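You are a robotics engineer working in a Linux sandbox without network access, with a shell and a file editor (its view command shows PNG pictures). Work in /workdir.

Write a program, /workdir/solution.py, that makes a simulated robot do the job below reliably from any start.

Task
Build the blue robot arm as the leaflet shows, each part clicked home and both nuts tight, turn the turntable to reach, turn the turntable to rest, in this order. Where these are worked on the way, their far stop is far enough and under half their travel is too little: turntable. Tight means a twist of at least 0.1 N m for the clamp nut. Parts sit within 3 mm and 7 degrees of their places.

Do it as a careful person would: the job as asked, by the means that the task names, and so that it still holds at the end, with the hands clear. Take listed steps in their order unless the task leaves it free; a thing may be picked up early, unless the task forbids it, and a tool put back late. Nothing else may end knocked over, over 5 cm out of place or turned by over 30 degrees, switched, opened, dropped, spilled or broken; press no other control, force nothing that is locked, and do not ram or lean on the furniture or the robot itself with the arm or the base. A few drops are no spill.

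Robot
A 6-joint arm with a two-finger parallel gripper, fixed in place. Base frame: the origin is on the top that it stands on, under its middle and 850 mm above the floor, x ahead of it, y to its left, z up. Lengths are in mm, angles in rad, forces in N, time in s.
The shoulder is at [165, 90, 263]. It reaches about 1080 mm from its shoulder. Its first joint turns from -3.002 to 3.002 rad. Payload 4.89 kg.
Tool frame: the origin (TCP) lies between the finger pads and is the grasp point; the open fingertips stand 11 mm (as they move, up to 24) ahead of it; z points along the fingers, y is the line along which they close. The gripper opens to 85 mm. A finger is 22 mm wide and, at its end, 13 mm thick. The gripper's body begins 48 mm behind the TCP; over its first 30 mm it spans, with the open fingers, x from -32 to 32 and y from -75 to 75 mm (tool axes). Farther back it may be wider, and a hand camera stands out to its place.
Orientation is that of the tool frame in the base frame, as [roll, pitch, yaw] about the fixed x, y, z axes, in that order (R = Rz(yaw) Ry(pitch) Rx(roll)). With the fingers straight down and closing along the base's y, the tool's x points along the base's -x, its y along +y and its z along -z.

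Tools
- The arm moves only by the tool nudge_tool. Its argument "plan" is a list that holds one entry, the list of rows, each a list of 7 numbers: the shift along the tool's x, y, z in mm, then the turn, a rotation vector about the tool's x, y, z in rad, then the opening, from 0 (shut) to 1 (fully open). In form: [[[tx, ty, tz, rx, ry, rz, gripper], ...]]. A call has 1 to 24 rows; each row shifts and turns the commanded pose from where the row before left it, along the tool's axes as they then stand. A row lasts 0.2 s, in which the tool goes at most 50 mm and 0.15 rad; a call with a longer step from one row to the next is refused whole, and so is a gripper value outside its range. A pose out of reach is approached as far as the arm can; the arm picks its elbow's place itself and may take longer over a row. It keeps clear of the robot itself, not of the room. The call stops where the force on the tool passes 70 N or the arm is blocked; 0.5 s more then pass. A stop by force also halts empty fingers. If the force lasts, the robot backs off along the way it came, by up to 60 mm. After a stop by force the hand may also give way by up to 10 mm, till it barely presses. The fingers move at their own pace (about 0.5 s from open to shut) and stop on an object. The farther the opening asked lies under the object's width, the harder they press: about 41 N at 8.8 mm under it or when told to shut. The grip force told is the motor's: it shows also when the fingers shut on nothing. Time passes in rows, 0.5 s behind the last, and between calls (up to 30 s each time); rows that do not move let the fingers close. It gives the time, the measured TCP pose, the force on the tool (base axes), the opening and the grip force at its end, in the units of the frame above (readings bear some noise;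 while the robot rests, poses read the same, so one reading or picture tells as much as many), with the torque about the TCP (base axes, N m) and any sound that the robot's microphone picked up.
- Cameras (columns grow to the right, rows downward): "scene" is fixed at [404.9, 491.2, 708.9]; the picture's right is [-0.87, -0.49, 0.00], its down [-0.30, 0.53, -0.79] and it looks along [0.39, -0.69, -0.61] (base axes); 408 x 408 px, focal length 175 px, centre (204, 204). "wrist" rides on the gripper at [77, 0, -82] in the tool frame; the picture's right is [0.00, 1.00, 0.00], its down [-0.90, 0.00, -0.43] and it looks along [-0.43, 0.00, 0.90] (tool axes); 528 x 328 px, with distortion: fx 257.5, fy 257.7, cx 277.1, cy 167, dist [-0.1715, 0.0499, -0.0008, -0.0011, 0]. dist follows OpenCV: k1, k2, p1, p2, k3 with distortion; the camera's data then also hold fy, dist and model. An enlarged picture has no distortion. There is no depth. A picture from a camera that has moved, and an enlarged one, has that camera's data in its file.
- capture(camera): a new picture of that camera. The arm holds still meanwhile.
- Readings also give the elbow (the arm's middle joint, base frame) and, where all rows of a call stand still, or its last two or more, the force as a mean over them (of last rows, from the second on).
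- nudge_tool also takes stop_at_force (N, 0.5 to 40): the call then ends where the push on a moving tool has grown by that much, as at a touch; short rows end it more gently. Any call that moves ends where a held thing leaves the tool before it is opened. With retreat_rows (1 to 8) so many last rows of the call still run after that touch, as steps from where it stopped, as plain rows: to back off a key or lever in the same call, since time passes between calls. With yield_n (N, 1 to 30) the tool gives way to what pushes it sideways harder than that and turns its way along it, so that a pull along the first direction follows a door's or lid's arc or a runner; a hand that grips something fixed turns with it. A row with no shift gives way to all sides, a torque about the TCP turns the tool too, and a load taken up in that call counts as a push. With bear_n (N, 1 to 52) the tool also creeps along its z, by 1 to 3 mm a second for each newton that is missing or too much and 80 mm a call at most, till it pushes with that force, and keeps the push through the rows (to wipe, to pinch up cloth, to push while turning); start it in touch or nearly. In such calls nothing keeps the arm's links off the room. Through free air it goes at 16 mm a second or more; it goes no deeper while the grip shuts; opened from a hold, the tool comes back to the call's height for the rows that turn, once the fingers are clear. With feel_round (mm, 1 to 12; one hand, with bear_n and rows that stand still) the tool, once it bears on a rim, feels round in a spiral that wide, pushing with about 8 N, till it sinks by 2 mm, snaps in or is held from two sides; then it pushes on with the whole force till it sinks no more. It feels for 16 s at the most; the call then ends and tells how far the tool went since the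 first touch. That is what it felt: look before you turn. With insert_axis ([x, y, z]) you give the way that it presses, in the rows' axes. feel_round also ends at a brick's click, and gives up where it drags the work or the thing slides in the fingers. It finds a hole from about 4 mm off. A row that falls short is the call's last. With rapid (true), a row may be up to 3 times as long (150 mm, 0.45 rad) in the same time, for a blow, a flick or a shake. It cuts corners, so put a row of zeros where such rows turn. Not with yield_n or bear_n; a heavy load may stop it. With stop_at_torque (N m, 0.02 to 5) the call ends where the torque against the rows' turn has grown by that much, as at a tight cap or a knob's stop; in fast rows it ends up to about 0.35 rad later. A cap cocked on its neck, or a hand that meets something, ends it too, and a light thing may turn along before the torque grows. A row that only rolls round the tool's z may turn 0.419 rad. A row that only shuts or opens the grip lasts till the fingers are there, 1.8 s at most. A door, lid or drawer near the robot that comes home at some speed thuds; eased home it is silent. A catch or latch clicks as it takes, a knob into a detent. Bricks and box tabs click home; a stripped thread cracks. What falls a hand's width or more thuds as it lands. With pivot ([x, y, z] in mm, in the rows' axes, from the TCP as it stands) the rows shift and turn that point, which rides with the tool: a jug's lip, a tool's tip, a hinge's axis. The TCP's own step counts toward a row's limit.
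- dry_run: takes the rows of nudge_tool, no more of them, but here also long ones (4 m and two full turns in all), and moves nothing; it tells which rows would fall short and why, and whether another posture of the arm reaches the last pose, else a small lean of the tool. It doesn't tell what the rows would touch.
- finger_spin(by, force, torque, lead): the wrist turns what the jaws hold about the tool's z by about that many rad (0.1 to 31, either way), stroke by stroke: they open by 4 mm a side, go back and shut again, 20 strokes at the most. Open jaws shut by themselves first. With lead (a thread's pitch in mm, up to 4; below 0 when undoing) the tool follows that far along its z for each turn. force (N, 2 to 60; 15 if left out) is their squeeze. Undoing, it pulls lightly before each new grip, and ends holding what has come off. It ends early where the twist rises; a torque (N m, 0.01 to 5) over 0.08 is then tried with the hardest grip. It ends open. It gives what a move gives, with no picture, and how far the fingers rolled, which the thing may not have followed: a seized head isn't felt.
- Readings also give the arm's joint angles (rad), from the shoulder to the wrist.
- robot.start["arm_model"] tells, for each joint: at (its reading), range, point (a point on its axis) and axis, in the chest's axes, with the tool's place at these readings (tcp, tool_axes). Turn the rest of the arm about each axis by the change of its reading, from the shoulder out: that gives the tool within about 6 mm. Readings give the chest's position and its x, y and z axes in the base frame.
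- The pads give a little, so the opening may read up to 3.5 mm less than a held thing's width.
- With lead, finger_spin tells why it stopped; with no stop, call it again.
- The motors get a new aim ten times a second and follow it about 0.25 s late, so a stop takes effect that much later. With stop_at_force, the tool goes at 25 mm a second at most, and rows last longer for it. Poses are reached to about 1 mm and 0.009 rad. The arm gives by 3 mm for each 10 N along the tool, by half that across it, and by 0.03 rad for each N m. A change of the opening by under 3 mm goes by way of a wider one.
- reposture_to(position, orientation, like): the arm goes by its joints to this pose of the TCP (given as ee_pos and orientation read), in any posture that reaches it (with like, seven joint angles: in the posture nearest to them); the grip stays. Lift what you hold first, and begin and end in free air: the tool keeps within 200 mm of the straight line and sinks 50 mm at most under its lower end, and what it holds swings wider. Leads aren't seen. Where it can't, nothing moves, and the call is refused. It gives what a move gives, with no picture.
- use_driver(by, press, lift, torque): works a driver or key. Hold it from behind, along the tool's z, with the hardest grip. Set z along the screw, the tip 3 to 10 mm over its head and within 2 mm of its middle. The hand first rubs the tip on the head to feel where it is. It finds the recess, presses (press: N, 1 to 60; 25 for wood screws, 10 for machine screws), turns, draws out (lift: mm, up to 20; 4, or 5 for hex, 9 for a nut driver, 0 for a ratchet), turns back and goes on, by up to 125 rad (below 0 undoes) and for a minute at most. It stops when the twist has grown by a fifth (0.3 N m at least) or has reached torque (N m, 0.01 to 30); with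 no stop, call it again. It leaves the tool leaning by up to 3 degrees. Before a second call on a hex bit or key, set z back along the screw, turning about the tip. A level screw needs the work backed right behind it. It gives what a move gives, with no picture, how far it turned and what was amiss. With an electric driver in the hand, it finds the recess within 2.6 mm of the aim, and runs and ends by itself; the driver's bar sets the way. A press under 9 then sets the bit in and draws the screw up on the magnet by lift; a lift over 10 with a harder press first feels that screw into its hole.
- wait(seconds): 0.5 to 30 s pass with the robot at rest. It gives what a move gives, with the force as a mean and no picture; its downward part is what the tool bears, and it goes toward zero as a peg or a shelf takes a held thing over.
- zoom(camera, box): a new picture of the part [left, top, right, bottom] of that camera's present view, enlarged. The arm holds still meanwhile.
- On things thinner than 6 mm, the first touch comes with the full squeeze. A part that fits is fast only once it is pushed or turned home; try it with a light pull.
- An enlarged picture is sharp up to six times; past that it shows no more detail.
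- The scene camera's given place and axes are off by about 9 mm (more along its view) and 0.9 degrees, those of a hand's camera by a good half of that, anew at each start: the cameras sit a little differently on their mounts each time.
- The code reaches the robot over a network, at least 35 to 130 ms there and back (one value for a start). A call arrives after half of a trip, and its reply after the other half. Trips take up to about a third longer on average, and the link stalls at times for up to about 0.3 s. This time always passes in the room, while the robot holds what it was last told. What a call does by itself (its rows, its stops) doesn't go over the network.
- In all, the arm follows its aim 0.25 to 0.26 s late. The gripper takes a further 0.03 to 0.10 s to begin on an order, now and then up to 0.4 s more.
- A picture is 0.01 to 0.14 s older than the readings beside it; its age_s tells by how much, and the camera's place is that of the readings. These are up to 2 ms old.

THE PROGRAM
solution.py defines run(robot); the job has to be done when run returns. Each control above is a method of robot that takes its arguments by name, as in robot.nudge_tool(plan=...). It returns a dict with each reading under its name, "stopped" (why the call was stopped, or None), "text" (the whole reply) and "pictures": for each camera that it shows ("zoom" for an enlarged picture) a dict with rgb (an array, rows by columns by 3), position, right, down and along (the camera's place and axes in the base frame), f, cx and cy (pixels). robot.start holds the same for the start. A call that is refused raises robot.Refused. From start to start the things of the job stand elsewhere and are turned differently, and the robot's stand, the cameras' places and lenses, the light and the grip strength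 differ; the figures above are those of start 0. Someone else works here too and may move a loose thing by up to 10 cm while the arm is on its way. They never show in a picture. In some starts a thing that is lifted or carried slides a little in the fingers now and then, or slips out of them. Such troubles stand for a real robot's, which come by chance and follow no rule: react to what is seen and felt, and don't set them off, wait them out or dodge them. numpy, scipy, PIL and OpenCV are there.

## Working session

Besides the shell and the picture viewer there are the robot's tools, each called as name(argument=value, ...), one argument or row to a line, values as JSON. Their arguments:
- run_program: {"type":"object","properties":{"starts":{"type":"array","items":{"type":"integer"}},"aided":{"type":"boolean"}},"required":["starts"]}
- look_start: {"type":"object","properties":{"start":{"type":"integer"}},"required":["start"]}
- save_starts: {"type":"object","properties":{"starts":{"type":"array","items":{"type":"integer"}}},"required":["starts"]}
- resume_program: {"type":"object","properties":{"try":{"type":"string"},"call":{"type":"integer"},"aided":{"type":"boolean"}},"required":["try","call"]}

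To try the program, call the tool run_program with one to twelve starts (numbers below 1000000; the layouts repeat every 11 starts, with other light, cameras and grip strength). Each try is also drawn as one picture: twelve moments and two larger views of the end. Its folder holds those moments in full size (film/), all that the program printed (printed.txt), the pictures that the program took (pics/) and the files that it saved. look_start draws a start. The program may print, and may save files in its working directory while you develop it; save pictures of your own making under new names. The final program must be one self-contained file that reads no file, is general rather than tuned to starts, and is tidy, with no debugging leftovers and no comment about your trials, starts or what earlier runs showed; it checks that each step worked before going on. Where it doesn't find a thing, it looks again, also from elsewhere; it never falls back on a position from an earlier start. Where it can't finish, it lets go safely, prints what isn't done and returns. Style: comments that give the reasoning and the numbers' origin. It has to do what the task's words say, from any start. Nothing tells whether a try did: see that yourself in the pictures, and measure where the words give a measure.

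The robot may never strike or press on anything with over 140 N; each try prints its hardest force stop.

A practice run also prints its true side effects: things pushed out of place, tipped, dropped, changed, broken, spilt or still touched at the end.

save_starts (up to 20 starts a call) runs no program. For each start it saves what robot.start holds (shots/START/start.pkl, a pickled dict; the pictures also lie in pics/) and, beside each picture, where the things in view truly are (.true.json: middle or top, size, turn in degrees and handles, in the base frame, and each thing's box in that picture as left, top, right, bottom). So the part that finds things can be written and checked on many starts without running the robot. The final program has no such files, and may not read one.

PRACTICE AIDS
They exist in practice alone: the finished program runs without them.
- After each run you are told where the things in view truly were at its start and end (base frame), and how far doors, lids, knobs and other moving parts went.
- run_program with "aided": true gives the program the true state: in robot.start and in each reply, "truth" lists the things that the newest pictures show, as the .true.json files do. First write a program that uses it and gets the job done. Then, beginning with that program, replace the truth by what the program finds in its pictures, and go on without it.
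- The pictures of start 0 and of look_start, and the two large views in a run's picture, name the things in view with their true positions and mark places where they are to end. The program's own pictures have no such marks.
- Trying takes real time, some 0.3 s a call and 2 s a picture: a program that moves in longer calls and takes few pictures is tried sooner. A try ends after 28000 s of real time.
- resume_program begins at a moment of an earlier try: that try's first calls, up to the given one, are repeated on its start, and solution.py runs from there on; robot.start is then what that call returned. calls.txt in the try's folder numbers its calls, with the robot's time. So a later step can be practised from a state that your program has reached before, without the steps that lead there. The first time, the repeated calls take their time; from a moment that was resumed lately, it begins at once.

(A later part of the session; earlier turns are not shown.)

```bash
cd /workdir && cat src/a_head.py src/e_arm.py src/g_plan.py
```

```text
"""Builds the kit's robot arm as its leaflet shows, then turns it to REACH and back to REST.

Lengths are in mm, angles in rad, forces in N. A pose is a 4 x 4 matrix.
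"""
import collections
import contextlib
import functools
import itertools
import operator

import cv2
import numpy as np
from scipy.spatial import ConvexHull
from scipy.spatial.transform import Rotation

X, Y, Z = np.eye(3)


# ---------------------------------------------------------------- poses

def unit(v):
    v = np.asarray(v, float)
    return v / np.sqrt((v * v).sum(-1, keepdims=True) + 1e-24)


def cross(a, b):
    """The cross product; for single vectors it is ten times as quick as numpy's."""
    return np.array([a[1] * b[2] - a[2] * b[1], a[2] * b[0] - a[0] * b[2], a[0] * b[1] - a[1] * b[0]])


def pose(position=(0, 0, 0), turn=(0, 0, 0)):
    """A pose from a position and a rotation vector or matrix."""
    T = np.eye(4)
    turn = np.asarray(turn, float)
    T[:3, :3] = turn if turn.ndim == 2 else cv2.Rodrigues(turn)[0]
    T[:3, 3] = position
    return T


def axes(z, x):
    """The rotation matrix with this z axis whose x axis is nearest to x."""
    z = unit(z)
    x = unit(x - z * np.dot(x, z))
    return np.array([x, cross(z, x), z]).T


def inv(T):
    return pose(-T[:3, :3].T @ T[:3, 3], T[:3, :3].T)


def apply(T, points):
    return np.asarray(points, float) @ T[:3, :3].T + T[:3, 3]


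def rotvec(R):
    return cv2.Rodrigues(np.ascontiguousarray(R[:3, :3]))[0].ravel()


def shifted(T, by):
    return pose(by) @ T


def raised(T, by):
    return shifted(T, by * Z)


def drawn_back(T, by):
    """A tool pose moved back along its own axis."""
    return T @ pose(-by * Z)


def planar(T):
    """The nearest pose that stands upright on the bench."""
    return pose((T[0, 3], T[1, 3], 0), heading(T[:3, 0]) * Z)


def about(point, turn):
    """The motion that turns things about this point."""
    return pose(point, turn) @ pose(-np.asarray(point, float))


def gap(A, B, point=(0, 0, 0)):
    """How far two poses of a thing are apart, at this point of it: (mm, rad)."""
    return np.linalg.norm(apply(A, point) - apply(B, point)), np.linalg.norm(rotvec(inv(A) @ B))


def angle(a, b):
    return np.arccos(np.clip(np.dot(unit(a), unit(b)), -1, 1))


def heading(v):
    return np.arctan2(v[1], v[0])


def wrap(a):
    return (a + np.pi) % (2 * np.pi) - np.pi


def level(a):
    """The level unit vector with this heading."""
    return np.array([np.cos(a), np.sin(a), 0.0])


# ---------------------------------------------------------------- the robot
# Link lengths and ranges are those of robot.start["arm_model"]; the hand's sizes are those given for it,
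# filled in from enlarged pictures of it.

FIRST_AXIS = np.array([60.0, 0.0, 263.0])       # where the first joint's axis meets the shoulder's
UPPER, LOWER, SIDE, WRIST, TOOL = 425.0, 392.0, 134.0, 100.0, 242.0
STRETCH = UPPER + LOWER - 5                     # the elbow stays a little bent, or it moves badly
ROLL = 3.0                                      # the last joint ends at 3.05
FULL = 85.0                                     # the widest opening
CAMERA = pose((77.0, 0.0, -81.3), axes((-0.43, 0.0, 0.903), Y))


def wrist_of(position, z):
    """For a TCP and a tool axis: the wrist's middle, and the arm plane's outward and sideways directions."""
    middle = position - TOOL * z
    d = middle - FIRST_AXIS
    turn = heading(d) - np.arcsin(min(1.0, SIDE / np.hypot(d[0], d[1])))
    return middle, level(turn), level(turn + np.pi / 2)


def roll_of(T):
    """The last joint's angle at a tool pose."""
    z = T[:3, 2]
    zero = unit(cross(wrist_of(T[:3, 3], z)[2], z))
    return np.arctan2(z @ cross(zero, T[:3, 0]), zero @ T[:3, 0])


def tool_pose(position, z, roll):
    z = unit(z)
    zero = cross(wrist_of(position, z)[2], z)
    return pose(position, axes(z, zero)) @ pose(turn=Z * roll)


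def links(T, slack=0.0):
    """Points down the middle of the wrist and the lower arm at a tool pose, or None if it is out of reach.

    slack (mm, or hundredths of a rad) widens the limits, all of which have more than 3 to spare.
    """
    z = T[:3, 2]
    middle, outward, sideways = wrist_of(T[:3, 3], z)
    link = middle - WRIST * unit(cross(z, sideways))
    r, h = (link - FIRST_AXIS) @ outward, link[2] - FIRST_AXIS[2]
    d, out = np.hypot(r, h), (T[:3, 3] - FIRST_AXIS)[:2]
    joints = [d - STRETCH, 200 - d, 120 - r, 100 * (abs(z @ sideways) - 0.93), 100 * (abs(roll_of(T)) - ROLL)]
    body = [100 * (-1.8 - heading(outward)), 100 * (heading(out) - 0.85), 230 - np.hypot(*out), min(-105 - h, 700 - r)]
    if max(joints + body) > slack:
        return None
    lean = np.arctan2(r, h) - np.arccos((UPPER ** 2 + d ** 2 - LOWER ** 2) / (2 * UPPER * d))
    elbow = FIRST_AXIS + UPPER * (np.sin(lean) * outward + np.cos(lean) * Z)
    end = link - SIDE * sideways
    return np.array([T[:3, 3] - 150 * z, middle, link, end, 0.7 * end + 0.3 * elbow, 0.4 * end + 0.6 * elbow])


def between(A, B, step=45.0, turn=0.13):
    """Poses from A to B: straight for the TCP, and rolling the way that the last joint allows."""
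    far, tilt = np.linalg.norm(B[:3, 3] - A[:3, 3]), angle(A[:3, 2], B[:3, 2])
    first, last = roll_of(A), roll_of(B)
    count = max(1, int(max(far / step, np.hypot(tilt, last - first) / turn)))
    while True:
        poses = [tool_pose(A[:3, 3] + t * (B[:3, 3] - A[:3, 3]), A[:3, 2] + t * (B[:3, 2] - A[:3, 2]),
                           first + t * (last - first)) for t in np.arange(1, count + 1) / count]
        gaps = np.array([gap(P, Q) for P, Q in zip([A] + poses, poses)])
        if np.all(gaps <= (step, turn)):
            return poses
        count += 1


def fingertip(width):
    """How far the fingertips stand ahead of the TCP: they swing on 57.5 mm links, from 11 mm (open) to 24."""
    return np.sqrt(57.5 ** 2 - (width / 2 - 5.7) ** 2) - 33.3


def hand_boxes(width):
    """The hand as boxes in the tool frame, as rows of lower and upper corners: first the fingers, then the body."""
    tip, w = fingertip(width), width / 2
    half = [[-11, w, tip - 38, 11, w + 7, tip],                       # pad
            [-8, w + 7, tip - 38, 8, w + 13.5, tip - 1],              # finger
            [-14, w + 2, tip - 58, 14, w + 17, tip - 33],             # its joint
            [-9, w + 15, tip - 60, 9, w + 33, tip - 42],              # its heel
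            [-20, 5, -85, 20, w + 10, tip - 52],                      # its link
            [-14, 55, -95, 14, 77, -32]]                              # the outer coupler
    other = [[a, -e, c, d, -b, f] for a, b, c, d, e, f in half]
    body = [[-30, -42, -108, 30, 42, -48], [-18, -75, -100, 18, 75, -62],        # palm, cranks
            [-38, -38, -160, 38, 38, -104], [-59, -18, -128, -32, 18, -85],      # neck, plug
            [62, -16, -124, 100, 16, -86], [35, -8, -132, 70, 8, -105]]          # camera, its bracket
    return np.array([b for pair in zip(half, other) for b in pair] + body, float).reshape(-1, 2, 3)


def hand_solid(width):
    """The fingers, as far as they hide things from the hand's camera."""
    return Solid([box(*b.T, "hand") for b in hand_boxes(width)[:10]], spacing=50)


class Setback(Exception):
    """A step did not work out, and may be tried anew; the message says what was seen or felt."""


class NoWay(Setback):
    """No free way to a pose has been found."""


class Moved(Setback):
    """A part is not where it was a moment ago."""


class Stuck(Exception):
    """The job cannot be finished; the message says why."""


class Robot:
    """The robot's calls, in terms of poses."""

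    def __init__(self, robot):
        self.robot = robot
        self.aim = FULL                   # the opening that is asked for
        self.mount = np.eye(4)            # the camera's true pose in its told one
        self.white = np.full(3, 200.0)    # how the white bench reads in the hand's camera
        self.heard = []
        self.note(robot.start)
        self.lens = robot.start["pictures"]["wrist"]

    def note(self, reply):
        self.T = pose(reply["ee_pos"], Rotation.from_euler("xyz", reply["orientation"]).as_matrix())
        self.width = reply["width"]
        self.force = np.array(reply["wrist_force"], float)
        self.torque = np.array(reply["ft_torque"], float)
        self.stopped = reply["stopped"] or ("out of reach" if "out of reach" in reply["text"] else None)
        return self.listen(reply)

    def listen(self, reply):
        self.heard += [line for line in reply["text"].splitlines() if line.startswith("heard")]
        return reply

    def has_heard(self, sound):
        """Whether this sound has come since it was last asked for."""
        came = any(sound in line for line in self.heard)
        self.heard = [line.replace(sound, "") for line in self.heard]
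        return came

    def call(self, name, **arguments):
        return self.note(getattr(self.robot, name)(**arguments))

    def send(self, poses, **options):
        """One call whose rows go through these tool poses."""
        rows, last = [], self.T
        for T in poses:
            step = inv(last) @ T
            rows.append([*map(float, step[:3, 3]), *map(float, rotvec(step)), float(np.clip(self.aim / FULL, 0, 1))])
            last = T
        return self.call("nudge_tool", plan=[rows], **options)

    def follow(self, poses, **options):
        """Goes through the poses; tells whether it got to the end without a stop."""
        for i in range(0, len(poses), 24):
            self.send(poses[i:i + 24], **options)
            if self.stopped:
                return False
        return True

    def move(self, *goals, step=45.0, turn=0.13, **options):
        poses = []
        for A, B in zip((self.T,) + goals, goals):
            poses += between(A, B, step, turn)
        return self.follow(poses, **options)

    def settle(self, goal, point=(0, 0, 0), within=(0.3, 0.004)):
        """A pose is reached to about 1 mm only, but it is read to 0.1 mm: corrects till this point is on it."""
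        for _ in range(5):
            if np.all(np.less(gap(self.T, goal, point), within)):
                break
            if not self.move(goal):
                break
        return gap(self.T, goal, point)

    def open(self, width):
        self.aim = width
        self.send([self.T])

    def look(self, point, size, balance=False):
        """An enlarged picture about size mm high with this point in its middle, as far as the camera sees it."""
        lens = self.lens
        self.call("wait", seconds=0.5)        # a picture is older than the pose told with it, so the arm must be still
        local = apply(inv(self.T @ CAMERA @ self.mount), point)
        flat = local[:2] / local[2]
        r2 = min(flat @ flat, 1.5)
        middle = np.array([lens["cx"], lens["cy"]]) + lens["f"] * flat * (1 + lens["dist"][0] * r2 + lens["dist"][1] * r2 ** 2)
        whole = np.array(lens["rgb"].shape[1::-1], float)
        half = whole / 2 * np.clip(size * lens["f"] / local[2] / whole[1], 1 / 6, 1)
        middle = np.clip(middle, half, whole - half)
        reply = self.listen(self.robot.zoom(camera="wrist", box=[float(v) for v in (*(middle - half), *(middle + half))]))
        picture = reply["pictures"]["zoom"]
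        if balance:
            self.white = white_of(picture["rgb"])
        view = View(picture, self.mount, self.white)
        view.hand = hand_solid(self.width), self.T
        return view


# ---------------------------------------------------------------- planning
# Choices are made by cost: 1 is a slight drawback, such as a hand that leans by 45 degrees; infinity can't be done.

ROOM, TIGHT = 12.0, 7.0       # how much wider than a part the fingers open; the lesser where things are close
APPROACH = 30.0               # the hand comes to a grip, and leaves it, along its own axis over this far
LIFT = 35.0                   # a part that has been gripped is lifted straight up by this
HOVER = 12.0                  # a part is brought this far over the mouth of its seat
AGAIN = 5.0                   # the cost of putting a part down to take it anew
STEEPEST = 1.15               # the most that the hand leans at a part on the bench: then its body is about to touch
LOW = 70.0                    # the height to go across at: loose parts stand up to 50 mm high, and someone may move them
LINK = 62.0                   # the radius of the wrist's housings, with some to spare
SLACK = 3.0                   # a pose chosen at one of the arm's limits is reached a little off it, so ways may pass them by this


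@functools.lru_cache(None)
def swept(width, room=0.0, travel=0.0):
    """The boxes that the hand fills while it opens by room and draws back by travel."""
    shut, opened = hand_boxes(width), hand_boxes(min(FULL, width + room))
    boxes = np.stack([np.minimum(shut[:, 0], opened[:, 0]) - travel * Z, np.maximum(shut[:, 1], opened[:, 1])], 1)
    boxes[4:] += [[-2], [2]]      # only the fingers' ends are known exactly
    return boxes


def box_corners(boxes):
    return boxes[:, list(itertools.product((0, 1), repeat=3)), (0, 1, 2)].reshape(-1, 3)


def nearest(points, boxes):
    """The least distance from points to boxes, up to 20 mm."""
    points = points[np.all((points > boxes[:, 0].min(0) - 20) & (points < boxes[:, 1].max(0) + 20), axis=1)].astype(np.float32)
    low, high = boxes.astype(np.float32).transpose(1, 2, 0)[..., None]
    outside = np.maximum(np.maximum(low - points.T[:, None], points.T[:, None] - high), 0)
    return np.sqrt(np.square(outside).sum(0).min(initial=400))


def crowding(clearance):
    """The cost of passing this near to something: poses are reached to about 1 mm, and things are seen to 0.5."""
    return np.inf if clearance < 1.5 else 0.15 * max(0.0, 5 - clearance) ** 2


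def over_ground(height):
    """The clearance that a height counts as: the ground is known well, and a light touch on it does no harm."""
    return height + 2.3 if height > 1.2 else 0.0


def cheapest(bounds, extra):
    """The index for which bounds[index] + extra(*index) is least, and that sum; extra is dear and never below 0."""
    best, least = None, np.inf
    for flat in np.argsort(bounds, axis=None):
        index = np.unravel_index(flat, bounds.shape)
        if bounds[index] >= least:
            break
        total = bounds[index] + extra(*index)
        if total < least:
            best, least = index, total
    return best, least


def within_reach(T):
    """This tool pose, leaned out or in no more than the arm needs to reach it."""
    sideways = cross(unit((T[:3, 3] - FIRST_AXIS) * (1, 1, 0)), Z)
    for lean in sorted(np.arange(-0.8, 0.81, 0.1), key=abs):
        leaned = tool_pose(T[:3, 3], apply(pose(turn=lean * sideways), T[:3, 2]), np.clip(roll_of(T), 0.001 - ROLL, ROLL - 0.001))
        if links(leaned) is not None:
            return leaned
    return T


def overhead(T):
    """A tool pose over this one and above all the work, which stands up to 265 mm high."""
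< truncated lines 372-572 >
                    continue
                touch = np.array([d[d < tip], w[d < tip]])
                middle = touch.mean(1)
                spread = np.sqrt(touch.var(1).sum())          # friction resists a twist in proportion to this
                hold = ((2.5 / spread) ** 2 + 40 / sure + np.square((weight - middle) / 12 / spread).sum()
                        + ((middle[1] - offset) / 12) ** 2 + (depth / 30) ** 2)
                lever = np.hypot(*(centre + middle[0] * ahead + middle[1] * side)[:2])      # it goes home along its own z axis
                push = (lever / 2.5 / spread) ** 2
                if self.part.threaded and (ahead[2] > -0.999 or offset):
                    push = np.inf                             # the wrist has to spin it about that axis
                rows += [(pose(centre + side * offset + ahead * (tip - fingertip(width)), R), width, hold, push) for R in turns]
        return rows

    def own_cost(self, g):
        """The cost of the part's other features being in the hand's way."""
        points = apply(inv(self.G[g]), self.part.solid.skin)
        boxes, beside = swept(self.width[g], ROOM, APPROACH), abs(points[:, 1]) > self.width[g] / 2 + 0.7
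        return crowding(min(nearest(points[beside], boxes[:4]), nearest(points[::3], boxes[4:])))

    def slant(self, R, steepest):
        """For each of the part's symmetries and each grasp: the cost of the hand's lean if the part is turned so."""
        ups = np.array([R[2, :3] @ S[:3, :3] for S in self.part.symmetries])
        lean = np.arccos(np.clip(-ups @ self.G[:, :3, 2].T, -1, 1))
        return np.where(lean < steepest, (lean / 0.8) ** 2, np.inf)

    def headroom(self, R):
        """For each of the part's symmetries and each grasp: how far the open hand's lowest point is over the part's."""
        ups = np.array([R[2, :3] @ S[:3, :3] for S in self.part.symmetries])
        heights = np.einsum("si,gij->sgj", ups, self.G[:, :3])
        over = heights[..., 3] - (self.part.solid.corners @ ups.T).min(0)[:, None]
        for width in set(self.width):
            over[:, self.width == width] += (heights[:, self.width == width, :3] @ box_corners(swept(width, ROOM)).T).min(2)
        return over

    def taking(self, R):
        """For each grasp: the cost of using it on the part lying so on an empty, level surface."""
        return (self.slant(R, STEEPEST) + np.vectorize(lambda height: crowding(over_ground(height)))(self.headroom(R))).min(0)

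    def leaving(self, R):
        """For each of the part's symmetries and each grasp: the cost of letting it go in this attitude. It has to fall
        a few mm where the hand would meet the ground first."""
        drop = np.maximum(0, 2 - self.headroom(R))
        return self.slant(R, STEEPEST) + np.where(drop < 12, drop / 2, np.inf)

    def releases(self):
        """The ways to put the part down, as (the number of a resting attitude, the attitude that it is let go in, the
        cost for each grasp). Let go on a corner it topples, so it can be turned farther than the hand can lean."""
        part, ways = self.part, []
        for rest, (R, steady) in enumerate(zip(part.rests, part.steadiness)):
            for tilt, k in [(0, 0), *itertools.product((0.3, 0.6, 0.9, 1.15, 1.35), range(8))]:
                tilted, farther = (pose(turn=a * level(k * np.pi / 4))[:3, :3] @ R for a in (tilt, tilt + 0.15))
                if not tilt or (part.falls_to(tilted[2], R) and part.falls_to(farther[2], R)):
                    fall = np.subtract(*(((part.weight_at - part.solid.corners) @ A[2]).max() for A in (tilted, R)))
                    risk = (0.35 / steady) ** 2 * (1 + fall / 3) + (tilt > 0) + 2 * tilt
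                    ways.append((rest, tilted, self.leaving(tilted).min(0) + risk))
        return ways

    def spurn(self, g):
        """Makes a grasp that has failed, and those like it, dearer: by twice as much each time."""
        alike = (self.width == self.width[g]) & (self.G[:, :3, 2] @ self.G[g, :3, 2] > 0.95)
        self.hold = self.hold + 1.5 * alike * 2 ** self.failures
        self.failures += alike


# The grasp's number, the part's pose that it goes with, how much wider the fingers open, whether it leads straight
# to the seat, how far askew it comes, and the cost of the whole way to the seat.
Step = collections.namedtuple("Step", "g T room straight twist cost")


class Planner:
    """Finds how to get a part to its seat: in one go, or by putting it down in between, turned or within better reach."""

    def __init__(self, bench, part, more=(), gone=()):
        self.bench, self.part, self.grasps = bench, part, part.grasps
        self.seat = bench.seat_of(part)
        self.here, self.there = (Space(bench, [part, *gone], apply(T, part.solid.centre), more) for T in (part.T, self.seat))
        self.seat_slant = self.grasps.slant(self.seat, 1.65)
        self.seat_bound = self.seat_slant.min(0) + self.grasps.push
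        self.at_seat = functools.lru_cache(None)(self.at_seat)

    def at_seat(self, g):
        """The seat's pose (of those that look alike) that suits this grasp, and the cost beyond seat_bound."""
        G, width, seats = self.grasps.G[g], self.grasps.width[g], [self.seat @ S for S in self.part.symmetries]
        best, cost = cheapest(self.seat_slant[:, g] - np.nan_to_num(self.seat_slant[:, g].min(), posinf=0),
                              lambda s: self.there.grip_cost(seats[s] @ G, width, TIGHT, self.part.depth + HOVER))
        return (None if best is None else seats[best[0]]), cost

    def at_rest(self, space, T, g):
        """How wide the fingers open for this grasp on the part lying at T, and the cost."""
        G, width = self.grasps.G[g], self.grasps.width[g]
        cost = space.grip_cost(T @ G, width, ROOM, LIFT)
        tight = 0.7 + space.grip_cost(T @ G, width, TIGHT, LIFT) if cost > 0.7 else np.inf
        return (ROOM, cost) if cost <= tight else (TIGHT, tight)

    def by_parking(self, onward):
        """For each grasp: the cost of putting the part down from it and going on, given that of going on from each rest."""
        return AGAIN + np.min([cost + onward[rest] for rest, _, cost in self.grasps.releases], axis=0)

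    def onward(self):
        """For each resting attitude: the cost of the best way on to the seat, and its first grasp."""
        grasps = self.grasps
        takings = [grasps.taking(R) + grasps.hold for R in self.part.rests]
        ways = [cheapest(cost + self.seat_bound,
                         lambda g: np.inf if grasps.own_cost(g) == np.inf else grasps.own_cost(g) + self.at_seat(g)[1])
                for cost in takings]
        for _ in range(2):
            later = self.by_parking([cost for _, cost in ways])
            ways = [min(way, cheapest(cost + later, grasps.own_cost), key=lambda way: way[1]) for way, cost in zip(ways, takings)]
        return [cost for _, cost in ways], [index and index[0] for index, _ in ways]

    def first_step(self, straight=True, twist=0.0):
        """The best way to begin, or None; unless straight is allowed it is one that puts the part down again.

        With a twist the fingers come that much askew, so that they turn the part where it lies as they shut.
        """
        grasps = self.grasps
        bounds = grasps.slant(self.part.T, STEEPEST) + grasps.hold

        @functools.lru_cache(None)
        def taking(s, g):
            if grasps.own_cost(g) == np.inf:
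                return None, None, np.inf
            T = self.part.T @ self.part.symmetries[s]
            T, room, cost = self.twisting(T, g, twist) if twist else (T, *self.at_rest(self.here, T, g))
            return T, room, cost + grasps.own_cost(g)

        best, cost = None, np.inf
        if straight:
            best, cost = cheapest(bounds + self.seat_bound, lambda s, g: taking(s, g)[2] if taking(s, g)[2] == np.inf
                                  else taking(s, g)[2] + self.at_seat(g)[1])
        if cost > AGAIN + 2:
            other, longer = cheapest(bounds + self.by_parking(self.onward[0]), lambda s, g: taking(s, g)[2])
            if longer < cost:
                best, cost, straight = other, longer, False
        return best and Step(best[1], *taking(*best)[:2], straight, twist, cost)

    def twisting(self, T, g, twist):
        """For a grasp that comes askew: the pose into which it turns the part, how wide it opens, and the cost."""
        G, width, skin = self.grasps.G[g], self.grasps.width[g], self.part.solid.skin[::3]
        turned = about(apply(T @ G, Z * (fingertip(width) - 4)), twist * Z) @ T
        room = round(ROOM + 24 * np.tan(abs(twist)) + width * (1 / np.cos(twist) - 1))
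        cost = self.here.grip_cost(turned @ G, width, room, 10) if width + room < FULL else np.inf
        if cost < np.inf:
            points = apply(turned, skin)
            if (nearest(apply(inv(turned @ G) @ T, skin), swept(width + room, 0, APPROACH)) < 2
                    or np.any(points[:, 2] < self.bench.ground(points) - 1.5) or self.bench.taken(points, self.part)
                    or self.at_rest(self.here, turned, g)[1] == np.inf):
                cost = np.inf
        return turned, room, cost

    def shove(self):
        """For a part that cannot be gripped where it lies: a push that takes it to where it can be, or else farthest
        into the open, with the hand's pose and opening at its start. None if there is no such push."""
        bench, part, grasps = self.bench, self.part, self.grasps
        points, weight = apply(part.T, part.solid.skin[::2]), apply(part.T, part.weight_at)

        def astray(point):
            """How far a point is beyond the room between the board's front and the back of the base."""
            return (abs(apply(inv(bench.board), point)[:2] - (0, 95)) - (305, 170)).max()

        def hemmed(point):
            return np.linalg.norm(point - bench.board[:3, 3]) - 2 * np.linalg.norm(point - bench.base[:3, 3])

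        def pushes():
            lesser = []
            for far, k in itertools.product((30, 60, 100, 140), range(16)):
                push = far * level(heading(bench.board[:3, 0]) + k * np.pi / 8)
                if astray(weight + push) > max(0, astray(weight)) or any(
                        np.mean(bench.ground(moved) > moved[:, 2] + 2) > 0.02 or bench.taken(moved, part)
                        for moved in points + np.linspace(push / 6, push, 6)[:, None]):
                    continue
                end, space = bench.tipped(part, shifted(part.T, push)), Space(bench, [part], weight + push)
                _, cost = cheapest(grasps.slant(end, 0.9) + grasps.hold, lambda s, g: np.inf if grasps.own_cost(g) == np.inf
                                   else grasps.own_cost(g) + self.at_rest(space, end @ part.symmetries[s], g)[1])
                if cost < 6:
                    yield push
                elif far < 100 and hemmed(weight + push) < hemmed(weight):
                    lesser.append(push)
            yield from sorted(lesser, key=lambda push: hemmed(weight + push))

        for push in pushes():
            for width, side in ((0, 0), (70, 1), (70, -1)):
                T = self.behind(points, weight, push, width, side)
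                if T is not None and Course(self.here, [(np.eye(4), swept(width))]).route(drawn_back(T, APPROACH), overhead(T), 7):
                    return push, T, width
        return None

    def behind(self, points, weight, push, width, side):
        """A pose from which a fingertip (side 1 or -1; with 0, both) can push through the weight of a thing with these
        points, or None."""
        hand, way, tip = swept(width, 0, APPROACH), unit(push), pose((0, -side * (width / 2 + 6), -fingertip(width)))
        leans = [np.zeros(3)] + [np.tan(lean) * level(heading(way) + k * np.pi / 4) for lean in (0.25, 0.5, 0.8) for k in range(8)]
        heights = np.unique(self.bench.ground(weight + np.linspace(-30 * way, push, 8))) + 2.5
        for lean, height, aside, k in itertools.product(leans, heights, (0, 6, -6), range(4)):
            T = pose(weight + aside * cross(Z, way), axes(lean - Z, level(heading(way) + k * np.pi / 2))) @ tip
            T = raised(T, height - apply(T, box_corners(hand))[:, 2].min())
            if links(T) is None or self.here.clearance(shifted(T, -10 * way), hand) < 2.5:
                continue
            while nearest(apply(inv(T), points), hand) < 3:
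                T = shifted(T, -2 * way)
            touches = nearest(apply(inv(shifted(T, 9 * way + 1.5 * Z)), points), swept(width)[:4]) == 0
            if touches and all(self.here.clearance(shifted(T, step), hand) > 2.5 for step in np.linspace(0 * push, push + 4 * way, 8)):
                return T
        return None

    def parking(self, g, H):
        """Where on the parts board to put down the part, held by grasp g at H in the tool's frame, so that it can be
        taken on from there, even once the whole arm is built: its pose as it is let go, and as it will lie then.
        None if there is no such place."""
        bench, part, grasps = self.bench, self.part, self.grasps
        onward, following = self.onward
        space = Space(bench, [part], more=bench.to_come(part))
        spots, corners = space.spots(part)[:40], part.solid.corners
        turns = [pose(turn=Z * k * np.pi / 6)[:3, :3] for k in range(12)]
        for rest, tilted, costs in sorted(grasps.releases, key=lambda way: way[2][g] + onward[way[0]])[:6]:
            if costs[g] + onward[rest] == np.inf:
                break
            R, G = part.rests[rest], grasps.G[following[rest]]
            S = part.symmetries[grasps.leaving(tilted)[:, g].argmin()]
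            again = min(part.symmetries, key=lambda S: (R[2] @ (S @ G)[:3, :3]) @ Z + abs((R[2] @ (S @ G)[:3, :3]) @ Y))
            foot = corners[(corners @ tilted[2]).argmin()]
            drop = max(0, 2 - ((apply(S @ inv(H), box_corners(swept(grasps.width[g], ROOM))) - foot) @ tilted[2]).min())

            def poses(i, k):
                lying = bench.laid(part, turns[k] @ R, spots[i])
                return pose((*apply(lying, foot)[:2], BOARD[2] + drop), turns[k] @ tilted) @ pose(-foot) @ S, lying

            def trouble(i, k):
                leaving, lying = poses(i, k)
                if (np.any(abs(apply(inv(bench.board) @ lying, corners)[:, :2]) > np.subtract(BOARD[:2], 6))
                        or min(nearest(apply(inv(T), space.few), part.solid.boxes) for T in (leaving, lying)) < 14):
                    return np.inf
                cost = space.grip_cost(leaving @ inv(H), grasps.width[g], ROOM, LIFT)
                return cost if cost == np.inf else cost + self.at_rest(space, lying @ again, following[rest])[1]

            best, _ = cheapest(np.add.outer(0.3 * np.arange(len(spots)), np.zeros(len(turns))), trouble)
            if best:
                return poses(*best)
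        return None
```

```bash
cd /workdir && python -c "
import cv2,numpy as np
ims=[cv2.imread('runs/034_start24/o%03d.jpg'%k) for k in (47,48,63,64)]
ims=[cv2.resize(i,(640,400)) for i in ims]
cv2.imwrite('m.png',np.vstack([np.hstack(ims[:2]),np.hstack(ims[2:])]))"; sed -n 75,290p src/g_plan.py
```

```text
    """The free room over the bench, with these parts left out and more (solid, pose) pairs put in.

    Things are taken as points on their skins: all of them within 100 mm of near, a few of them elsewhere.
    """

    def __init__(self, bench, but=(), near=None, more=()):
        self.bench, self.things = bench, bench.things(but) + list(more)
        points = np.vstack([apply(T, solid.skin) for solid, T in self.things])
        points = points[points[:, 2] > bench.ground(points) + 0.5]
        self.points = self.few = points[np.unique(np.floor(points / 6) @ (1, 1e3, 1e6), return_index=True)[1]]
        if near is not None:
            self.points = np.vstack([self.few, points[np.linalg.norm(points - near, axis=1) < 100]])
        self.tall = self.few[self.few[:, 2] > 45]

    def off_furniture(self, points, radius=0.0):
        """The leaflet leans on its stand right behind the base, before a cabinet: all stays in front of both."""
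        _, y, z = apply(inv(self.bench.base), points).T
        return np.all((y + 1.2 * radius < np.minimum(75 + 0.7 * z, 260)) | (z - radius > 450))

    def arm_fits(self, T, slack=0.0):
        points, radius = links(T, slack), LINK - slack
        if points is None:
            return False
        points = np.vstack([points, (points[1:] + points[:-1]) / 2])
        return (points[:, 2].min() > radius + 15 and self.off_furniture(points, radius)
                and np.square(self.tall[:, None] - points).sum(2).min(initial=np.inf) > radius ** 2)

    def room_round(self, T, boxes):
        """How far boxes at this pose stay from everything."""
        corners = apply(T, box_corners(boxes))
        over = over_ground((corners[:, 2] - self.bench.ground(corners, spare=2)).min())
        return min(over, nearest(apply(inv(T), self.points), boxes)) if over and self.off_furniture(corners) else 0.0

    def clearance(self, T, boxes):
        """How far the hand, given as boxes, stays from everything at this tool pose (0 where the arm can't be so)."""
        room = self.room_round(T, boxes)
        return room if room and self.arm_fits(T) else 0.0

    def grip_cost(self, T, width, room, lift):
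        """The cost of being at this grip with the fingers open, and of rising from it by lift with them shut."""
        if links(T) is None or links(drawn_back(T, APPROACH)) is None or links(raised(T, lift)) is None:
            return np.inf
        cost = crowding(self.clearance(T, swept(width, room, APPROACH)))
        for height in (0.3 * lift, lift):
            if cost < np.inf and self.clearance(raised(T, height), swept(width)) < 2:
                return np.inf
        return cost + 0.03 * roll_of(T) ** 2

    def spots(self, part):
        """Points on the parts board to put a part down at: the emptiest first, and those in easy reach."""
        spots = apply(self.bench.board, [(x, y, BOARD[2]) for x in range(-200, 201, 20) for y in range(-60, 61, 20)])
        free = np.array([np.linalg.norm((self.few - spot)[:, :2], axis=1).min() for spot in spots])
        far = np.linalg.norm((spots - FIRST_AXIS)[:, :2], axis=1)
        inside = (BOARD[:2] - abs(apply(inv(self.bench.board), spots)[:, :2])).min(1)
        return spots[np.argsort((np.maximum(0, part.solid.reach + 45 - free) / 20) ** 2 + ((far - 630) / 200) ** 2
                                + (np.maximum(0, part.solid.reach + 25 - inside) / 20) ** 2)]

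    def stance(self, target, distance, rolls, acrosses, unlike=None, aside=0.3):
        """A free tool pose from which the camera sees target, at this distance and one of these rolls and angles
        across the picture. Where there is a choice it looks from 30 degrees off plumb, and unlike another sight line."""
        leans = [np.zeros(3)] + [np.tan(lean) * level(k * np.pi / 4) for lean in (0.15, 0.3, 0.45, 0.6, 0.8) for k in range(8)]
        poses, costs = [], []
        for lean, roll in itertools.product(leans, rolls):
            R = tool_pose(target, -Z - lean, roll)[:3, :3]
            for across in acrosses:
                ray = R @ unit([-np.tan(aside), np.tan(across), 1])
                poses.append(pose(target - distance * ray - R @ CAMERA[:3, 3], R))
                costs.append(4 * lean @ lean + 0.2 * abs(roll) + (len(acrosses) > 1) * ((angle(ray, -Z) - 0.55) / 0.25) ** 2
                             + (0 if unlike is None else (max(0, 0.9 - angle(ray, unlike)) / 0.2) ** 2))
        blockers = [(solid, T) for solid, T in self.things if apply(T, solid.corners)[:, 2].max() > target[2] + 60]
        spots = target + 20 * np.array([Z, X + Z, Y + Z, Z - X, Z - Y])

        def hindrance(k):
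            if self.clearance(poses[k], swept(FULL)) < 18:
                return np.inf
            return 2.0 * hidden(spots, apply(poses[k], CAMERA[:3, 3]), blockers).sum()

        best, _ = cheapest(np.array(costs), hindrance)
        return None if best is None else poses[best[0]]


class Course:
    """Finds ways through a space for the hand and what it holds, given as (pose in the tool's frame, boxes) pairs."""

    def __init__(self, space, bodies):
        self.space, self.bench, self.bodies = space, space.bench, bodies

    def room(self, T):
        return min(self.space.room_round(T @ H, boxes) for H, boxes in self.bodies) if self.space.arm_fits(T, SLACK) else 0.0

    def lowest(self, T):
        return min(apply(T @ H, box_corners(boxes))[:, 2].min() for H, boxes in self.bodies)

    def checker(self, ends, margin):
        """A test of whether a way through some poses keeps this margin, but for near its ends, which may not do so."""
        ends = [(T[:3, 3], 0.7 * self.room(T)) for T in ends]

        def wanted(T):
            return min([margin] + [own + 0.01 * margin * np.linalg.norm(T[:3, 3] - end) for end, own in ends])

        return lambda *stops: all(links(T, SLACK) is not None and self.room(T) >= wanted(T)
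                                  for A, B in zip(stops, stops[1:]) for T in between(A, B, 25, 0.15))

    def way(self, start, goal):
        """Poses to go by from start to goal, or None. They keep 15 mm off everything if they can, else 7; and only to
        get out of a tight place, 3."""
        def legs():
            for margin in (15, 7):
                for first in filter(None, (self.low_leg(start, goal, margin), [start])):
                    yield first, self.route(first[-1], goal, margin)
            yield self.route(start, overhead(start), 3), self.route(overhead(start), goal, 7)

        stops = next((first + rest for first, rest in legs() if first and rest), None)
        return stops and [Q for P, Q in zip([start] + stops, stops) if max(gap(P, Q)) > 0.01]

    def low_leg(self, start, goal, margin):
        """The first stretch for a part that has been picked up. The board lies 4 cm from the bench's edge, and a part
        that slips bounces about as far as it falls: so it leaves the edge straight, and goes as low as it can."""
        if len(self.bodies) == 1 or self.lowest(start) > LOW - 10 or gap(start, goal)[0] < 40:
            return []

        def inward(T):
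            return apply(inv(self.bench.board), T[:3, 3])[1]

        inner = shifted(start, max(0, min(50, inward(goal)) - inward(start)) * self.bench.board[:3, 1])
        track = [start, inner] + list(itertools.takewhile(lambda T: inward(T) < 110, between(inner, goal, 70, 0.6)))
        clear, best = self.checker([start], margin), []
        all_seen = all(part.T is not None for part in self.bench.parts)
        for height in np.linspace(max(self.lowest(start), LIFT), LOW, 4) if all_seen else [LOW]:
            leg = [start]
            for T in track:
                T = within_reach(raised(T, height - self.lowest(T)))
                if self.room(T) <= margin or not clear(leg[-1], T):
                    break
                leg.append(T)
            best = max(best, leg[1:], key=len)
        return best

    def route(self, start, goal, margin):
        """A way that keeps this margin: up, across at a safe height and down."""
        clear = self.checker([start, goal], margin)
        hang = max(T[2, 3] - self.lowest(T) for T in (start, goal))
        low = LOW + hang
        if (min(start[2, 3], goal[2, 3]) > low or gap(start, goal)[0] < 40) and clear(start, goal):
            return [goal]
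        detour = apply(self.bench.base, (-200, -240, 0))
        for height in sorted({low, max(low, start[2, 3], goal[2, 3]), max(low, 200), 290 + hang}):
            for up, down in itertools.product(*(itertools.islice(self.exits(T, height, clear), 3) for T in (start, goal))):
                A, B = up[-1], down[-1]
                middle = within_reach(tool_pose(detour + height * Z, A[:3, 2] + B[:3, 2] - Z, (roll_of(A) + roll_of(B)) / 2))
                for via in ([], [middle]):
                    if clear(A, *via, B):
                        return up + via + down[::-1] + [goal]
        return None

    def exits(self, T, height, clear):
        """Ways from a pose up to this height: straight, or first out from under whatever is over it. Where a lift has
        led into a nook, they begin from where the hand came in."""
        front, inward = -self.bench.base[:3, 1], unit((FIRST_AXIS - T[:3, 3]) * (1, 1, 0))
        sideways = [30 * Z + way for way in (40 * front, 100 * front, 200 * front, 100 * inward, -100 * inward)]
        for first, away in itertools.product((T, drawn_back(raised(T, -LIFT), APPROACH)), [0 * Z, -80 * T[:3, 2]] + sideways):
            out = within_reach(shifted(first, away))
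            top = within_reach(raised(out, max(0, height - out[2, 3])))
            if clear(T, first, out, top):
                yield [first, out, top]


class Grasps:
    """The ways to hold a part: tool poses in its frame, with their widths and what speaks against them."""

    def __init__(self, part):
        self.part, rows = part, []
        for *spans, axis, turn in (grip + (0.0,) * (5 - len(grip)) for grip in part.grips):
            R, spans = pose(turn=turn * Z)[:3, :3], np.array(spans, float)
            lines = [[spans[k].mean()] if k == axis else np.arange(spans[k, 0] + 0.25, spans[k, 1], 0.5) for k in range(3)]
            face = np.array(list(itertools.product(*lines))) @ R.T
            close, width = R[:, axis], round(np.ptp(spans[axis]), 1)
            for slope in np.arange(24) * np.pi / 12:
                ahead = R @ (np.cos(slope) * np.roll(X, axis + 1) + np.sin(slope) * np.roll(X, axis + 2))
                rows += self.across_face(face, close, ahead, width)
        self.G, self.width, self.hold, self.push = (np.array(column) for column in zip(*rows))
        self.own_cost = functools.lru_cache(None)(self.own_cost)
        self.failures = np.zeros(len(rows))

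    def across_face(self, face, close, ahead, width):
        """The grasps on a face (given as points half a mm apart) with the fingers pointing along ahead."""
        side, centre, rows = cross(close, ahead), face.mean(0), []
        turns = [axes(ahead, sign * side) for sign in SIDES]
        deep, wide = (face - centre) @ ahead, (face - centre) @ side
        weight = (self.part.weight_at - centre) @ np.column_stack([ahead, side])
        count = max(1, int((wide.max() + 3) / 5))
        for offset in 5.0 * np.arange(-count, count + 1):
            d, w = deep[abs(wide - offset) < 11], wide[abs(wide - offset) < 11]
            for depth in (4.5, 6, 8, 11, 14):
                tip = d.min() + depth
                sure = 0.25 * np.count_nonzero((abs(w - offset) < 9.5) & (d < tip - 1.5))       # mm2, if it is 1.5 mm off
                if sure < 10 or tip > d.max() + 3.5:
                    continue
                touch = np.array([d[d < tip], w[d < tip]])
                middle = touch.mean(1)
                spread = np.sqrt(touch.var(1).sum())          # friction resists a twist in proportion to this
                hold = ((2.5 / spread) ** 2 + 40 / sure + np.square((weight - middle) / 12 / spread).sum()
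                        + ((middle[1] - offset) / 12) ** 2 + (depth / 30) ** 2)
                lever = np.hypot(*(centre + middle[0] * ahead + middle[1] * side)[:2])      # it goes home along its own z axis
                push = (lever / 2.5 / spread) ** 2
                if self.part.threaded and (ahead[2] > -0.999 or offset):
                    push = np.inf                             # the wrist has to spin it about that axis
                rows += [(pose(centre + side * offset + ahead * (tip - fingertip(width)), R), width, hold, push) for R in turns]
        return rows

    def own_cost(self, g):
        """The cost of the part's other features being in the hand's way."""
        points = apply(inv(self.G[g]), self.part.solid.skin)
        boxes, beside = swept(self.width[g], ROOM, APPROACH), abs(points[:, 1]) > self.width[g] / 2 + 0.7
        return crowding(min(nearest(points[beside], boxes[:4]), nearest(points[::3], boxes[4:])))
```

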